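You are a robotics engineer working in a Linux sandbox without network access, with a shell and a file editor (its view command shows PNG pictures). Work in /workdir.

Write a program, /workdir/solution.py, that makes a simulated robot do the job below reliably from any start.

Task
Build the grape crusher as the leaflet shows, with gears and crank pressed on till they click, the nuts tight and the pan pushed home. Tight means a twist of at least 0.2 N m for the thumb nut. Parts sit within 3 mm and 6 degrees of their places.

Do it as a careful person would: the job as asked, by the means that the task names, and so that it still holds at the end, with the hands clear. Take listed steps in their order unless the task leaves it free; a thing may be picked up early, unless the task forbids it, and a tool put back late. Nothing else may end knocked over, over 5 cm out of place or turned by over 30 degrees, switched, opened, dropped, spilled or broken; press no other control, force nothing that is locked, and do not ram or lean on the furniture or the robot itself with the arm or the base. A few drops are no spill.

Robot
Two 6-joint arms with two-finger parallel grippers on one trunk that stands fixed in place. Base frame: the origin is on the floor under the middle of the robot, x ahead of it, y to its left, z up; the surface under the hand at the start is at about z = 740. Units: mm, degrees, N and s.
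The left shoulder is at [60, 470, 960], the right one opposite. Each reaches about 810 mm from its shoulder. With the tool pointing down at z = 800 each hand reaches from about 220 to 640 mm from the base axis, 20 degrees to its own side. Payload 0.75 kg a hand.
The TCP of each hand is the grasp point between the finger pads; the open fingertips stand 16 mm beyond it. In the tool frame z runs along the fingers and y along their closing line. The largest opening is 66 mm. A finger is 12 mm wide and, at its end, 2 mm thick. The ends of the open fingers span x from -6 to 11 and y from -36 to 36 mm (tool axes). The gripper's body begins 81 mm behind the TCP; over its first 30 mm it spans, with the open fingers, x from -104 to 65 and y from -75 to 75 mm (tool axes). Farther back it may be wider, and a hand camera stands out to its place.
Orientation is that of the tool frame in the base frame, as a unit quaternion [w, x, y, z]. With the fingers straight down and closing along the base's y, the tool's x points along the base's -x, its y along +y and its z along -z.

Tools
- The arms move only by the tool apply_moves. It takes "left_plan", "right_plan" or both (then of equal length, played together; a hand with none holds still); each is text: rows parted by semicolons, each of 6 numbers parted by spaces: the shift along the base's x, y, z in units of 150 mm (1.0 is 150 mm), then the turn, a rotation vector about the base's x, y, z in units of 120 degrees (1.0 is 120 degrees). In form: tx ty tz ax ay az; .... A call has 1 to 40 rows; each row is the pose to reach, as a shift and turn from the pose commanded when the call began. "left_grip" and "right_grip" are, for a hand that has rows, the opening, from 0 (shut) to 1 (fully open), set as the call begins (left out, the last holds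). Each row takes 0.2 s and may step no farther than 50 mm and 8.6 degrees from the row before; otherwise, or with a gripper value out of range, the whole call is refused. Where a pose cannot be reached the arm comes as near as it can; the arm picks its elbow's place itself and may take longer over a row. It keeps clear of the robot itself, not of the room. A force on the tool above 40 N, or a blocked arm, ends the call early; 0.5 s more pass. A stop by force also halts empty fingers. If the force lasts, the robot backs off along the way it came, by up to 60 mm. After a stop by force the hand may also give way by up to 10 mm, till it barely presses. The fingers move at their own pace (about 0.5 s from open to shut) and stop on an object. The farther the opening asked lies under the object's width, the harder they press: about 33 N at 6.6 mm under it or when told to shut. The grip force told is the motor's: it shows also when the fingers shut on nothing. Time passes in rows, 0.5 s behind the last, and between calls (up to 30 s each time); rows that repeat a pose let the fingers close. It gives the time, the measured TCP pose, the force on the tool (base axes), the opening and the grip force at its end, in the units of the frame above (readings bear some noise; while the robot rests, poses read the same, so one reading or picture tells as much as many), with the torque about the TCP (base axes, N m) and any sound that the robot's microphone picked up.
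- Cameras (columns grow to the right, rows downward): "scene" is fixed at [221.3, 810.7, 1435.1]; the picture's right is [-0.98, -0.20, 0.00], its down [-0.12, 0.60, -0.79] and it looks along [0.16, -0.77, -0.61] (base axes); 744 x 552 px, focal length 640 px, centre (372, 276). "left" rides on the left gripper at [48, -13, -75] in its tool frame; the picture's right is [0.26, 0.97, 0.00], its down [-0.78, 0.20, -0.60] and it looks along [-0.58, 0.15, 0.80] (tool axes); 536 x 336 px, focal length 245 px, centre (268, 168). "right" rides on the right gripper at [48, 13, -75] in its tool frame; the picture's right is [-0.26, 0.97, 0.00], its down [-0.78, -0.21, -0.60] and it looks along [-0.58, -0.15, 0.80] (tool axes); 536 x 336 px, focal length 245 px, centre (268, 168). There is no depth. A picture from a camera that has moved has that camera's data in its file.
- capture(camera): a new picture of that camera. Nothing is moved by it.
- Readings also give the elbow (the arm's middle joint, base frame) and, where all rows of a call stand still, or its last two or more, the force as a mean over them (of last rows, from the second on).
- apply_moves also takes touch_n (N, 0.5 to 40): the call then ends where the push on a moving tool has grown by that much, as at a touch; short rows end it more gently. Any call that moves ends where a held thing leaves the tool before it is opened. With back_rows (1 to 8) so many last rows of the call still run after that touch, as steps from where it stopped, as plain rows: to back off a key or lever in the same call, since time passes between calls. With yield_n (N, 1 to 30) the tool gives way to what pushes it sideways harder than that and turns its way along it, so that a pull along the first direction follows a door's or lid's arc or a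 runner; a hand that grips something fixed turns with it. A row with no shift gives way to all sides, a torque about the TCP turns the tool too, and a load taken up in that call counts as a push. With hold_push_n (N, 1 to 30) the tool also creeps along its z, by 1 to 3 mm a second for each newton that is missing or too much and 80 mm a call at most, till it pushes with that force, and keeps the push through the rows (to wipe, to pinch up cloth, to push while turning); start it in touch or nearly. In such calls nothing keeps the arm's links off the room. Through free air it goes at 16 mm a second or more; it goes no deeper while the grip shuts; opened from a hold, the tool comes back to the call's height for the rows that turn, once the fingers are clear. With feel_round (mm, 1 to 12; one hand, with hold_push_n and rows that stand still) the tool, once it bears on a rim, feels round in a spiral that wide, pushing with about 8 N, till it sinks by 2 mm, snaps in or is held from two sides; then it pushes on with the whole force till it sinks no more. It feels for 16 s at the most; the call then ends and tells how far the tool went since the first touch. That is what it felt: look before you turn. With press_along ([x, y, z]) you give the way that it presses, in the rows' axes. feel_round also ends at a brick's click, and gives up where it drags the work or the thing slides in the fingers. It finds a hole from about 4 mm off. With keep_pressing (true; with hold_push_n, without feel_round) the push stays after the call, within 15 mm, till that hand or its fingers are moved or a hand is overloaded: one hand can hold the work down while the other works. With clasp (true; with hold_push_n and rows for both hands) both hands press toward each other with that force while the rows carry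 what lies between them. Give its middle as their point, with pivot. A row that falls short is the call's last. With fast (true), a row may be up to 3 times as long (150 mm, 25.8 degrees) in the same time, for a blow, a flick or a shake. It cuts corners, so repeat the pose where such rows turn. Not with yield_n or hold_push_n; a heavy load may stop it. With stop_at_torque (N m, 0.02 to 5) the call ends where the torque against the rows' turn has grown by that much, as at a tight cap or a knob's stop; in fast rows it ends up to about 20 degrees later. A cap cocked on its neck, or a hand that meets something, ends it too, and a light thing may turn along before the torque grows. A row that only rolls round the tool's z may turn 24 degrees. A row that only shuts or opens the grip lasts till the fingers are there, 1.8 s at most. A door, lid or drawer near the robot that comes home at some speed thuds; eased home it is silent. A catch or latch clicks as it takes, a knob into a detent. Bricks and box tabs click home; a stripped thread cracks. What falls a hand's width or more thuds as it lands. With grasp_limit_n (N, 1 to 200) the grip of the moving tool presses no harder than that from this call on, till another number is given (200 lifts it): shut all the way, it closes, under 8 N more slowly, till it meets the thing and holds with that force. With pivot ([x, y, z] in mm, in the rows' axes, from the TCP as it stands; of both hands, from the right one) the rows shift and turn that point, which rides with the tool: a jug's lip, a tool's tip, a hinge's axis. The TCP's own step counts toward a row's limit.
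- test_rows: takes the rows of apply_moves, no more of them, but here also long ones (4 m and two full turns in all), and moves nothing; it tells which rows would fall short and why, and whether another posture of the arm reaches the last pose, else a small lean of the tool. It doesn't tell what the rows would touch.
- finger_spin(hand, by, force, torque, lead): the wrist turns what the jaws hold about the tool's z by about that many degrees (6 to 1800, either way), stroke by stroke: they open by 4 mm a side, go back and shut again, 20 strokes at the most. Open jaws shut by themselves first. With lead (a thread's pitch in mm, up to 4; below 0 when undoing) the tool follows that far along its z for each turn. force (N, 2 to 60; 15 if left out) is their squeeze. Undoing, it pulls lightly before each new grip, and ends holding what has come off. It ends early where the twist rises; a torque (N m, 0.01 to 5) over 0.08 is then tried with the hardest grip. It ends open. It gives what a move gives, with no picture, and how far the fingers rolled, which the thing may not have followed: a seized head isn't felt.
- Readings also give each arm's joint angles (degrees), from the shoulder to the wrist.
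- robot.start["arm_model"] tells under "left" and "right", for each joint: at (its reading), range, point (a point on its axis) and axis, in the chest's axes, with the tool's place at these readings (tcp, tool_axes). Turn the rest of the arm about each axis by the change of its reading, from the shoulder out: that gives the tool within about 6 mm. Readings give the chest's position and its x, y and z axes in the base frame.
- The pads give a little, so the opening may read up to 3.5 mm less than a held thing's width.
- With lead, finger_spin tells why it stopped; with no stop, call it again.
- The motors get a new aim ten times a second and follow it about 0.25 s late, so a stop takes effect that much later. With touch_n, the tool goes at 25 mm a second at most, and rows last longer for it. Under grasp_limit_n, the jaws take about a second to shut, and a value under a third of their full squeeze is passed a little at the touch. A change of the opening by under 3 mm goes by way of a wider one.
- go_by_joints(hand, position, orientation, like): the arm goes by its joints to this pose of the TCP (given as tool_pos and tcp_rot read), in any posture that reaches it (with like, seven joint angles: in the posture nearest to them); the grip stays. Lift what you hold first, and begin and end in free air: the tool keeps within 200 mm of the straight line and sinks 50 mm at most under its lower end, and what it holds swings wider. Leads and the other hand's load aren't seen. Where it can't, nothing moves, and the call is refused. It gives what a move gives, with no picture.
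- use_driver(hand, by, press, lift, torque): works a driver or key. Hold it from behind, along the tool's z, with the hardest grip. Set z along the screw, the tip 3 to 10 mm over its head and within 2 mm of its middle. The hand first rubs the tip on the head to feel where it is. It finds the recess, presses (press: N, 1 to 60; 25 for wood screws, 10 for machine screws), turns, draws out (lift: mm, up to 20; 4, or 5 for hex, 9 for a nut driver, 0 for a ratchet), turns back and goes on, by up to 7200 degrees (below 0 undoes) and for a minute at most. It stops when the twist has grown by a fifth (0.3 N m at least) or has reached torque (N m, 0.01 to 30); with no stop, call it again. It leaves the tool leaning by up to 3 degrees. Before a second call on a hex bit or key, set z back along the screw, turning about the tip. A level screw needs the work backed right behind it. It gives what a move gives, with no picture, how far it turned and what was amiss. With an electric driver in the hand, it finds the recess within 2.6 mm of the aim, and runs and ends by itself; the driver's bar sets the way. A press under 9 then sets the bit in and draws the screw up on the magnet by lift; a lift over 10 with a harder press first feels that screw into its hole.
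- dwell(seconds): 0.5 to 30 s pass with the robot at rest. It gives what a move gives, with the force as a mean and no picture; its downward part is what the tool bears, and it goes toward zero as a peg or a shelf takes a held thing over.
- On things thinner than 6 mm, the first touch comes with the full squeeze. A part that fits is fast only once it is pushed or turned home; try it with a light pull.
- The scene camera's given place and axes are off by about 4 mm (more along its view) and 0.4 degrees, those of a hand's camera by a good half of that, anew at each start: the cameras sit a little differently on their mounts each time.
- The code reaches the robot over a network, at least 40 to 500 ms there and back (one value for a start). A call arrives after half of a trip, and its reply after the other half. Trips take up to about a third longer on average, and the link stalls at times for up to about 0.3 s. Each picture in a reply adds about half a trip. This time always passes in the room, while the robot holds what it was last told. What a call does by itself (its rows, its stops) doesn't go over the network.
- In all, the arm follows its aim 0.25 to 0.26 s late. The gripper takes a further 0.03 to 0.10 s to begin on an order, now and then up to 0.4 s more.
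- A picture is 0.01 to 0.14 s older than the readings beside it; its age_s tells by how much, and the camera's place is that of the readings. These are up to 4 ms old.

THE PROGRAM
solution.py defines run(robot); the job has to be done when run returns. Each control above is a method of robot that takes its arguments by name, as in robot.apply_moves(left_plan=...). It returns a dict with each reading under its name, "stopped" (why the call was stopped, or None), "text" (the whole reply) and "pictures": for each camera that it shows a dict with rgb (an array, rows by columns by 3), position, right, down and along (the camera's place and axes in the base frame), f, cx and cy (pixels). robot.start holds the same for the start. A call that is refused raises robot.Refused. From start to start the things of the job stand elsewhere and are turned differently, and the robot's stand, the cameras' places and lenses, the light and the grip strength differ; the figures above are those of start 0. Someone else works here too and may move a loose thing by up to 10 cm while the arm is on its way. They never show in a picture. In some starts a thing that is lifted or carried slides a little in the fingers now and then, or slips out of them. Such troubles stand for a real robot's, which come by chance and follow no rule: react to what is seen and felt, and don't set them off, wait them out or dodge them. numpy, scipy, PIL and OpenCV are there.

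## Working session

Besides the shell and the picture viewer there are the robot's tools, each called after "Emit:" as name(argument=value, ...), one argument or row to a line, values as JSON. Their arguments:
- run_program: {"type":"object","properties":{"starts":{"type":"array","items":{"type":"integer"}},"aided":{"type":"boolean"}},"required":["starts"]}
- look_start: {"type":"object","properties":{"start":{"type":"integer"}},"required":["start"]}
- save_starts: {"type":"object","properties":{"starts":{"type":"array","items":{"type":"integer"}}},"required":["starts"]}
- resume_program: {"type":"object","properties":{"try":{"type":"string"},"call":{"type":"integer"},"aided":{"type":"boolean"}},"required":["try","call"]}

Start 0 reads:
time: 0.0
left_tool_pos: [262.4, 123.4, 1066.7]
left_tcp_rot: [-0.005, 0.002, 1.0, 0.009]
left_force: [-0.3, -0.5, 0.3]
left_wrist_torque: [-0.07, -0.02, 0.01]
left_gripper_width: 66.3
left_grip_force: 0.1
left_joint angles: [59.7, 9.1, 0.0, 77.2, 0.1, 94.9, 59.4]
left_elbow: [114.8, 379.3, 1246.7]
right_tool_pos: [367.3, -198.8, 1009.2]
right_tcp_rot: [-0.007, -0.002, 1.0, -0.007]
right_force: [-0.6, 0.5, -0.4]
right_wrist_torque: [-0.02, 0.01, -0.03]
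right_gripper_width: 66.2
right_grip_force: 0.0
right_joint angles: [41.5, 11.0, 0.0, 85.5, 0.0, 84.6, 41.2]
right_elbow: [143.2, -391.1, 1241.2]
chest position: [-0.2, -0.2, 960.1]
chest axes: [[1.0, 0.0, 0.0], [0.0, 1.0, 0.0], [0.0, 0.0, 1.0]]
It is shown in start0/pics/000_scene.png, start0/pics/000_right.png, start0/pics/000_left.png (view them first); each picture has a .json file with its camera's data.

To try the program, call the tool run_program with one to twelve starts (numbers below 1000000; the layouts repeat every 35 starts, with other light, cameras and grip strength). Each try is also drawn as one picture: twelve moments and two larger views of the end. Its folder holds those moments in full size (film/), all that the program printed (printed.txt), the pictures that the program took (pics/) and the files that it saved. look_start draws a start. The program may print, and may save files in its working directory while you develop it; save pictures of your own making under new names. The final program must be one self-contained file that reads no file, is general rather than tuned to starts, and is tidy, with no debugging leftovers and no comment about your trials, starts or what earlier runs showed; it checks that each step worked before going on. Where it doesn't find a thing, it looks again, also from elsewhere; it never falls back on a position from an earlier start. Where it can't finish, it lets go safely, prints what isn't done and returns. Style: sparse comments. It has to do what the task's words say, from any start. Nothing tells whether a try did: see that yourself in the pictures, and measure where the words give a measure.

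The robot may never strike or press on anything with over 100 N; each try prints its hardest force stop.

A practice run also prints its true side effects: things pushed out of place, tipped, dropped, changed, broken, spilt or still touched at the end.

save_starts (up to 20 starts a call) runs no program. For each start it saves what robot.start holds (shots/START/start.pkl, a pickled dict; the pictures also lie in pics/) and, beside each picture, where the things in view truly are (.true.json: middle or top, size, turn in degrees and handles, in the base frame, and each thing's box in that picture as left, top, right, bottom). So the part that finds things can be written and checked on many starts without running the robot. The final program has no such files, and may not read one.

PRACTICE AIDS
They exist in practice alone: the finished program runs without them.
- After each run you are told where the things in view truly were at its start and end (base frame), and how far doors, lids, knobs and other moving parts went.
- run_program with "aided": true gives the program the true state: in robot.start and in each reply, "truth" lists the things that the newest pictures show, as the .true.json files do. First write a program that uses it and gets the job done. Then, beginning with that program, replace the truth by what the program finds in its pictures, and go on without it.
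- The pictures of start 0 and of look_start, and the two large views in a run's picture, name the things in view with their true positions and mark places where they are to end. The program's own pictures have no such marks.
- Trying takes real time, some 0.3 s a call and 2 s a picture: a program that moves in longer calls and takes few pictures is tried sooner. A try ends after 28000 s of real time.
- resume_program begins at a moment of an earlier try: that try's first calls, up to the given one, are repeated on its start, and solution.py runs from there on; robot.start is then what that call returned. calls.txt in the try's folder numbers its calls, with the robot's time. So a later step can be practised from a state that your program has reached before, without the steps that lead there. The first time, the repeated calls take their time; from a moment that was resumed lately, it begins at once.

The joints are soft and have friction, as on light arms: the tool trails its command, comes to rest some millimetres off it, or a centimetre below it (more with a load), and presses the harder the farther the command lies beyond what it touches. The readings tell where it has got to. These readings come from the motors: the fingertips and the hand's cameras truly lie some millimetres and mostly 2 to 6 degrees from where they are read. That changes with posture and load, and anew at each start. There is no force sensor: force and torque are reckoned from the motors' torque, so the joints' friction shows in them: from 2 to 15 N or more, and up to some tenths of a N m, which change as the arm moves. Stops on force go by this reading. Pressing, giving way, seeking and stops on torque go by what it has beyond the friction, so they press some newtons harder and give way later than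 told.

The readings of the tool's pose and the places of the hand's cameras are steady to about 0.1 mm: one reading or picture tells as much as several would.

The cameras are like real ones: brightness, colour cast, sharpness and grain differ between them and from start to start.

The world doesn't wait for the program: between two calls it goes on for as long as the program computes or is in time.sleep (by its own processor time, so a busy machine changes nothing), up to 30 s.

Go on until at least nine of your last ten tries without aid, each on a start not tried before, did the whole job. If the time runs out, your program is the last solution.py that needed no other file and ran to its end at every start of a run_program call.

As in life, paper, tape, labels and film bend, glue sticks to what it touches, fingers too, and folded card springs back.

```bash
cd /workdir; ls -laR . | head -50; cat start0/pics/*.json; nproc; free -g; python3 -c "import sys, numpy, scipy, cv2; print(sys.version, numpy.__version__, scipy.__version__, cv2.__version__)"
```

```text
.:
total 16
drwxr-xr-x  4 agent agent 4096 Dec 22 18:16 .
drwxr-xr-x 22 root  root  4096 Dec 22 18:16 ..
drwxr-xr-x  2 agent agent 4096 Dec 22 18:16 pics
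drwxr-xr-x  3 agent agent 4096 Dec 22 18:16 start0

./pics:
total 8
drwxr-xr-x 2 agent agent 4096 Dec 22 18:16 .
drwxr-xr-x 4 agent agent 4096 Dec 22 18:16 ..

./start0:
total 12
drwxr-xr-x 3 agent agent 4096 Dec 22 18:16 .
drwxr-xr-x 4 agent agent 4096 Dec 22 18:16 ..
drwxr-xr-x 2 agent agent 4096 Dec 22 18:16 pics

./start0/pics:
total 1112
drwxr-xr-x 2 agent agent   4096 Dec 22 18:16 .
drwxr-xr-x 3 agent agent   4096 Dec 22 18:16 ..
-rw-r--r-- 1 agent agent    195 Jan  1  1970 000_left.json
-rw-r--r-- 1 agent agent 252203 Jan  1  1970 000_left.png
-rw-r--r-- 1 agent agent    198 Jan  1  1970 000_right.json
-rw-r--r-- 1 agent agent 273319 Jan  1  1970 000_right.png
-rw-r--r-- 1 agent agent    194 Jan  1  1970 000_scene.json
-rw-r--r-- 1 agent agent 586720 Jan  1  1970 000_scene.png
{"position": [214.2, 110.0, 1141.4], "right": [-0.2524, 0.9673, 0.0209], "down": [0.7832, 0.1916, 0.5916], "along": [0.5682, 0.1657, -0.806], "f": 245.2, "cx": 268.0, "cy": 168.0, "age_s": 0.028}{"position": [320.4, -185.5, 1085.5], "right": [0.2516, 0.9677, -0.016], "down": [0.7849, -0.1943, 0.5884], "along": [0.5663, -0.1607, -0.8084], "f": 245.2, "cx": 268.0, "cy": 168.0, "age_s": 0.025}{"position": [221.3, 810.7, 1435.1], "right": [-0.9793, -0.2026, 0.0], "down": [-0.124, 0.5991, -0.791], "along": [0.1603, -0.7746, -0.6118], "f": 640.3, "cx": 372.0, "cy": 276.0, "age_s": 0.02}2
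               total        used        free      shared  buff/cache   available
Mem:               3           0           3           0           0           3
Swap:              0           0           0
3.13.15 (main, Aug  5 2026, 12:25:43) [GCC 15.3.0] 2.3.5 1.16.1 4.12.0
```

View /workdir/start0/pics/000_scene.png

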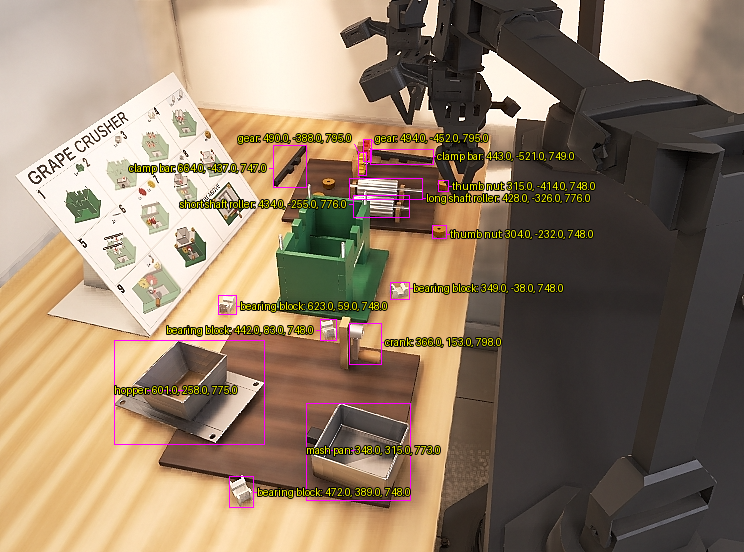

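View /workdir/start0/pics/000_right.png

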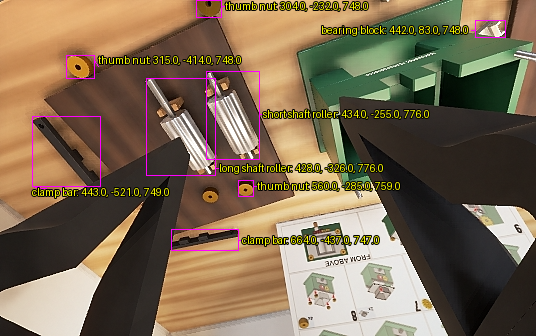

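View /workdir/start0/pics/000_left.png

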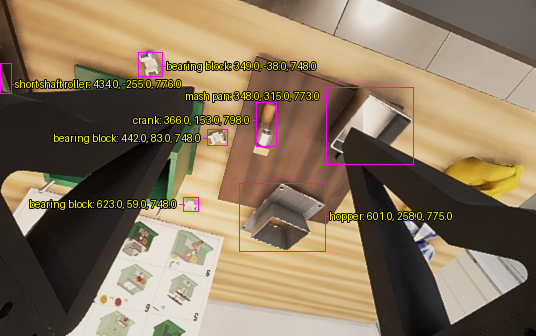

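Emit:
save_starts(
  starts=[0,1,2,3,4,5,6,7,8,9,10,11,12,13,14,15,16,17,18,19],
)

```text
shots/0: start.pkl, pics/000_scene.true.json, pics/000_right.true.json, pics/000_left.true.json
shots/1: start.pkl, pics/000_scene.true.json, pics/000_right.true.json, pics/000_left.true.json
shots/2: start.pkl, pics/000_scene.true.json, pics/000_right.true.json, pics/000_left.true.json
shots/3: start.pkl, pics/000_scene.true.json, pics/000_right.true.json, pics/000_left.true.json
shots/4: start.pkl, pics/000_scene.true.json, pics/000_right.true.json, pics/000_left.true.json
shots/5: start.pkl, pics/000_scene.true.json, pics/000_right.true.json, pics/000_left.true.json
shots/6: start.pkl, pics/000_scene.true.json, pics/000_right.true.json, pics/000_left.true.json
shots/7: start.pkl, pics/000_scene.true.json, pics/000_right.true.json, pics/000_left.true.json
shots/8: start.pkl, pics/000_scene.true.json, pics/000_right.true.json, pics/000_left.true.json
shots/9: start.pkl, pics/000_scene.true.json, pics/000_right.true.json, pics/000_left.true.json
shots/10: start.pkl, pics/000_scene.true.json, pics/000_right.true.json, pics/000_left.true.json
shots/11: start.pkl, pics/000_scene.true.json, pics/000_right.true.json, pics/000_left.true.json
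shots/12: start.pkl, pics/000_scene.true.json, pics/000_right.true.json, pics/000_left.true.json
shots/13: start.pkl, pics/000_scene.true.json, pics/000_right.true.json, pics/000_left.true.json
shots/14: start.pkl, pics/000_scene.true.json, pics/000_right.true.json, pics/000_left.true.json
shots/15: start.pkl, pics/000_scene.true.json, pics/000_right.true.json, pics/000_left.true.json
shots/16: start.pkl, pics/000_scene.true.json, pics/000_right.true.json, pics/000_left.true.json
shots/17: start.pkl, pics/000_scene.true.json, pics/000_right.true.json, pics/000_left.true.json
shots/18: start.pkl, pics/000_scene.true.json, pics/000_right.true.json, pics/000_left.true.json
shots/19: start.pkl, pics/000_scene.true.json, pics/000_right.true.json, pics/000_left.true.json
```

Emit:
save_starts(
  starts=[20,21,22,23,24,25,26,27,28,29,30,31,32,33,34],
)

```text
shots/20: start.pkl, pics/000_scene.true.json, pics/000_right.true.json, pics/000_left.true.json
shots/21: start.pkl, pics/000_scene.true.json, pics/000_right.true.json, pics/000_left.true.json
shots/22: start.pkl, pics/000_scene.true.json, pics/000_right.true.json, pics/000_left.true.json
shots/23: start.pkl, pics/000_scene.true.json, pics/000_right.true.json, pics/000_left.true.json
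shots/24: start.pkl, pics/000_scene.true.json, pics/000_right.true.json, pics/000_left.true.json
shots/25: start.pkl, pics/000_scene.true.json, pics/000_right.true.json, pics/000_left.true.json
shots/26: start.pkl, pics/000_scene.true.json, pics/000_right.true.json, pics/000_left.true.json
shots/27: start.pkl, pics/000_scene.true.json, pics/000_right.true.json, pics/000_left.true.json
shots/28: start.pkl, pics/000_scene.true.json, pics/000_right.true.json, pics/000_left.true.json
shots/29: start.pkl, pics/000_scene.true.json, pics/000_right.true.json, pics/000_left.true.json
shots/30: start.pkl, pics/000_scene.true.json, pics/000_right.true.json, pics/000_left.true.json
shots/31: start.pkl, pics/000_scene.true.json, pics/000_right.true.json, pics/000_left.true.json
shots/32: start.pkl, pics/000_scene.true.json, pics/000_right.true.json, pics/000_left.true.json
shots/33: start.pkl, pics/000_scene.true.json, pics/000_right.true.json, pics/000_left.true.json
shots/34: start.pkl, pics/000_scene.true.json, pics/000_right.true.json, pics/000_left.true.json
```

```bash
cd /workdir; ls -R shots/0; cat shots/0/pics/000_scene.true.json; echo; python3 -c "
import pickle
s=pickle.load(open('shots/0/start.pkl','rb'))
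for k,v in s.items():
    if k=='pictures':
        for c,p in v.items(): print(c,{a:(b if a!='rgb' else b.shape) for a,b in p.items()})
    else: print(k,repr(v))
"
```

```text
shots/0:
pics
start.pkl

shots/0/pics:
000_left.json
000_left.png
000_left.true.json
000_right.json
000_right.png
000_right.true.json
000_scene.json
000_scene.png
000_scene.true.json
{"time_s": 0.0, "things": [{"name": "mash pan", "centre": [348.0, 315.0, 773.0], "size": [89.0, 124.0, 44.0], "yaw": 81.0, "tilt": 0, "foot_top_z": [751.0, 795.0], "box": [306, 403, 410, 500]}, {"name": "bearing block", "centre": [623.0, 59.0, 748.0], "size": [28.0, 18.0, 17.0], "yaw": 89.0, "tilt": 0, "foot_top_z": [740.0, 757.0], "box": [218, 295, 236, 314]}, {"name": "bearing block", "centre": [349.0, -38.0, 748.0], "size": [28.0, 18.0, 17.0], "yaw": 29.0, "tilt": 0, "foot_top_z": [740.0, 757.0], "box": [390, 282, 409, 299]}, {"name": "bearing block", "centre": [442.0, 83.0, 748.0], "size": [28.0, 18.0, 17.0], "yaw": -59.0, "tilt": 0, "foot_top_z": [740.0, 757.0], "box": [320, 319, 336, 340]}, {"name": "bearing block", "centre": [472.0, 389.0, 748.0], "size": [28.0, 18.0, 17.0], "yaw": -45.0, "tilt": 0, "foot_top_z": [740.0, 757.0], "box": [229, 476, 253, 507]}, {"name": "short shaft roller", "centre": [434.0, -255.0, 776.0], "size": [40.0, 40.0, 131.0], "yaw": -86.0, "tilt": 90, "foot_top_z": [753.0, 799.0], "box": [353, 195, 409, 217]}, {"name": "long shaft roller", "centre": [428.0, -326.0, 776.0], "size": [40.0, 40.0, 151.0], "yaw": -86.0, "tilt": 90, "foot_top_z": [753.0, 799.0], "box": [349, 178, 422, 199]}, {"name": "clamp bar", "centre": [443.0, -521.0, 749.0], "size": [180.0, 14.0, 18.0], "yaw": 176.0, "tilt": 0, "foot_top_z": [740.0, 758.0], "box": [370, 149, 433, 164]}, {"name": "clamp bar", "centre":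 [664.0, -437.0, 747.0], "size": [180.0, 14.0, 18.0], "yaw": -94.0, "tilt": 90, "foot_top_z": [740.0, 754.0], "box": [273, 145, 306, 187]}, {"name": "hopper", "centre": [601.0, 258.0, 775.0], "size": [180.0, 114.0, 50.0], "yaw": -15.0, "tilt": 6, "foot_top_z": [740.0, 810.0], "box": [114, 340, 264, 444]}, {"name": "gear", "centre": [490.0, -388.0, 795.0], "size": [47.0, 47.0, 11.0], "yaw": -86.0, "tilt": 90, "foot_top_z": [772.0, 819.0], "box": [358, 152, 366, 175]}, {"name": "gear", "centre": [494.0, -452.0, 795.0], "size": [47.0, 47.0, 11.0], "yaw": -86.0, "tilt": 90, "foot_top_z": [772.0, 819.0], "box": [363, 139, 371, 161]}, {"name": "crank", "centre": [366.0, 153.0, 798.0], "size": [31.0, 64.0, 44.0], "yaw": -90.0, "tilt": 90, "foot_top_z": [763.0, 833.0], "box": [349, 323, 381, 364]}, {"name": "thumb nut", "centre": [304.0, -232.0, 748.0], "size": [26.0, 26.0, 16.0], "yaw": -22.0, "tilt": 0, "foot_top_z": [740.0, 756.0], "box": [432, 225, 446, 238]}, {"name": "thumb nut", "centre": [560.0, -285.0, 759.0], "size": [26.0, 26.0, 16.0], "yaw": -61.0, "tilt": 0, "foot_top_z": [751.0, 767.0]}, {"name": "thumb nut", "centre": [315.0, -414.0, 748.0], "size": [26.0, 26.0, 16.0], "yaw": 32.0, "tilt": 0, "foot_top_z": [740.0, 756.0], "box": [438, 180, 448, 191]}]}
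stopped None
text 'time: 0.0\nleft_tool_pos: [262.4, 123.4, 1066.7]\nleft_tcp_rot: [-0.005, 0.002, 1.0, 0.009]\nleft_force: [-0.3, -0.5, 0.3]\nleft_wrist_torque: [-0.07, -0.02, 0.01]\nleft_gripper_width: 66.3\nleft_grip_force: 0.1\nleft_joint angles: [59.7, 9.1, 0.0, 77.2, 0.1, 94.9, 59.4]\nleft_elbow: [114.8, 379.3, 1246.7]\nright_tool_pos: [367.3, -198.8, 1009.2]\nright_tcp_rot: [-0.007, -0.002, 1.0, -0.007]\nright_force: [-0.6, 0.5, -0.4]\nright_wrist_torque: [-0.02, 0.01, -0.03]\nright_gripper_width: 66.2\nright_grip_force: 0.0\nright_joint angles: [41.5, 11.0, 0.0, 85.5, 0.0, 84.6, 41.2]\nright_elbow: [143.2, -391.1, 1241.2]\nchest position: [-0.2, -0.2, 960.1]\nchest axes: [[1.0, 0.0, 0.0], [0.0, 1.0, 0.0], [0.0, 0.0, 1.0]]'
time 0.0
left_tool_pos [262.4, 123.4, 1066.7]
left_tcp_rot [-0.005, 0.002, 1.0, 0.009]
left_force [-0.3, -0.5, 0.3]
left_wrist_torque [-0.07, -0.02, 0.01]
left_gripper_width 66.3
left_grip_force 0.1
left_joint angles [59.7, 9.1, 0.0, 77.2, 0.1, 94.9, 59.4]
left_elbow [114.8, 379.3, 1246.7]
right_tool_pos [367.3, -198.8, 1009.2]
right_tcp_rot [-0.007, -0.002, 1.0, -0.007]
right_force [-0.6, 0.5, -0.4]
right_wrist_torque [-0.02, 0.01, -0.03]
right_gripper_width 66.2
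right_grip_force 0.0
right_joint angles [41.5, 11.0, 0.0, 85.5, 0.0, 84.6, 41.2]
right_elbow [143.2, -391.1, 1241.2]
chest position [-0.2, -0.2, 960.1]
chest axes [[1.0, 0.0, 0.0], [0.0, 1.0, 0.0], [0.0, 0.0, 1.0]]
scene {'position': array([ 221.3,  810.7, 1435.1]), 'right': array([-0.9793, -0.2026,  0.    ]), 'down': array([-0.124 ,  0.5991, -0.791 ]), 'along': array([ 0.1603, -0.7746, -0.6118]), 'f': 640.3, 'cx': 372.0, 'cy': 276.0, 'age_s': 0.02, 'rgb': (552, 744, 3)}
right {'position': array([ 320.4, -185.5, 1085.5]), 'right': array([ 0.2516,  0.9677, -0.016 ]), 'down': array([ 0.7849, -0.1943,  0.5884]), 'along': array([ 0.5663, -0.1607, -0.8084]), 'f': 245.2, 'cx': 268.0, 'cy': 168.0, 'age_s': 0.025, 'rgb': (336, 536, 3)}
left {'position': array([ 214.2,  110. , 1141.4]), 'right': array([-0.2524,  0.9673,  0.0209]), 'down': array([0.7832, 0.1916, 0.5916]), 'along': array([ 0.5682,  0.1657, -0.806 ]), 'f': 245.2, 'cx': 268.0, 'cy': 168.0, 'age_s': 0.028, 'rgb': (336, 536, 3)}
arm_model {'left': {'at': [59.71, 9.1, 0.0, 77.18, 0.08, 94.95, 59.44], 'range': [[-175.0, 175.0], [-104.0, 70.0], [0.0, 0.0], [2.0, 178.0], [-175.0, 175.0], [-105.0, 126.0], [-175.0, 175.0]], 'point': [[60.0, 470.0, -48.0], [60.0, 470.0, 0.0], [60.0, 470.0, 0.0], [113.6, 378.2, 286.8], [214.3, 205.9, 299.8], [264.6, 119.7, 306.3], [263.3, 121.6, 201.5]], 'axis': [[0.0, 0.0, -1.0], [0.8635, 0.5044, 0.0], [0.0, 0.0, 0.0], [0.8635, 0.5044, 0.0], [-0.5033, 0.8617, -0.0649], [0.8635, 0.5043, -0.0014], [0.012, -0.0178, 0.9998]], 'slides': [False, False, False, False, False, False, False], 'tcp': [262.3, 123.3, 106.6], 'tool_axes': [[-0.9999, 0.004, 0.0113], [0.0042, 0.9998, 0.0177], [-0.0112, 0.0178, -0.9998]]}, 'right': {'at': [41.46, 11.02, 0.0, 85.5, -0.04, 84.64, 41.21], 'range': [[-175.0, 175.0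], [-104.0, 70.0], [0.0, 0.0], [2.0, 178.0], [-175.0, 175.0], [-105.0, 126.0], [-175.0, 175.0]], 'point': [[60.0, -470.0, -48.1], [60.0, -470.0, 0.0], [60.0, -470.0, 0.0], [146.8, -393.3, 283.1], [295.7, -261.8, 260.3], [370.2, -196.0, 249.0], [368.6, -197.4, 144.3]], 'axis': [[0.0, 0.0, 1.0], [-0.6621, 0.7494, 0.0], [0.0, 0.0, 0.0], [-0.6621, 0.7494, 0.0], [0.7445, 0.6578, -0.1137], [-0.6622, 0.7493, -0.0007], [-0.0148, -0.0141, -0.9998]], 'slides': [False, False, False, False, False, False, False], 'tcp': [367.3, -198.8, 49.3], 'tool_axes': [[-0.9999, -0.0035, 0.0141], [-0.0037, 0.9999, -0.014], [-0.014, -0.014, -0.9998]]}}
```

```bash
cd /workdir; mkdir -p v tools; cat > tools/crop.py <<'E'
import sys
from PIL import Image
p=sys.argv[1]; l,t,r,b=map(int,sys.argv[2:6]); s=float(sys.argv[6]); o=sys.argv[7]
im=Image.open(p).convert('RGB').crop((l,t,r,b)); im=im.resize((int(im.width*s),int(im.height*s)),Image.LANCZOS); im.save(o)
E
python3 tools/crop.py shots/0/pics/000_scene.png 0 60 500 552 2.5 v/a.png
python3 - <<'E'
from PIL import Image
for k in range(3):
    W=Image.new('RGB',(520*4,480*3))
    for i in range(12):
        n=k*12+i
        if n>34: break
        W.paste(Image.open(f'shots/{n}/pics/000_scene.png').crop((0,72,744,552)).resize((520,336)),((i%4)*520,(i//4)*336))
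    W.crop((0,0,2080,1008)).save(f'v/m{k}.png')
E
```

```text
(no output)
```

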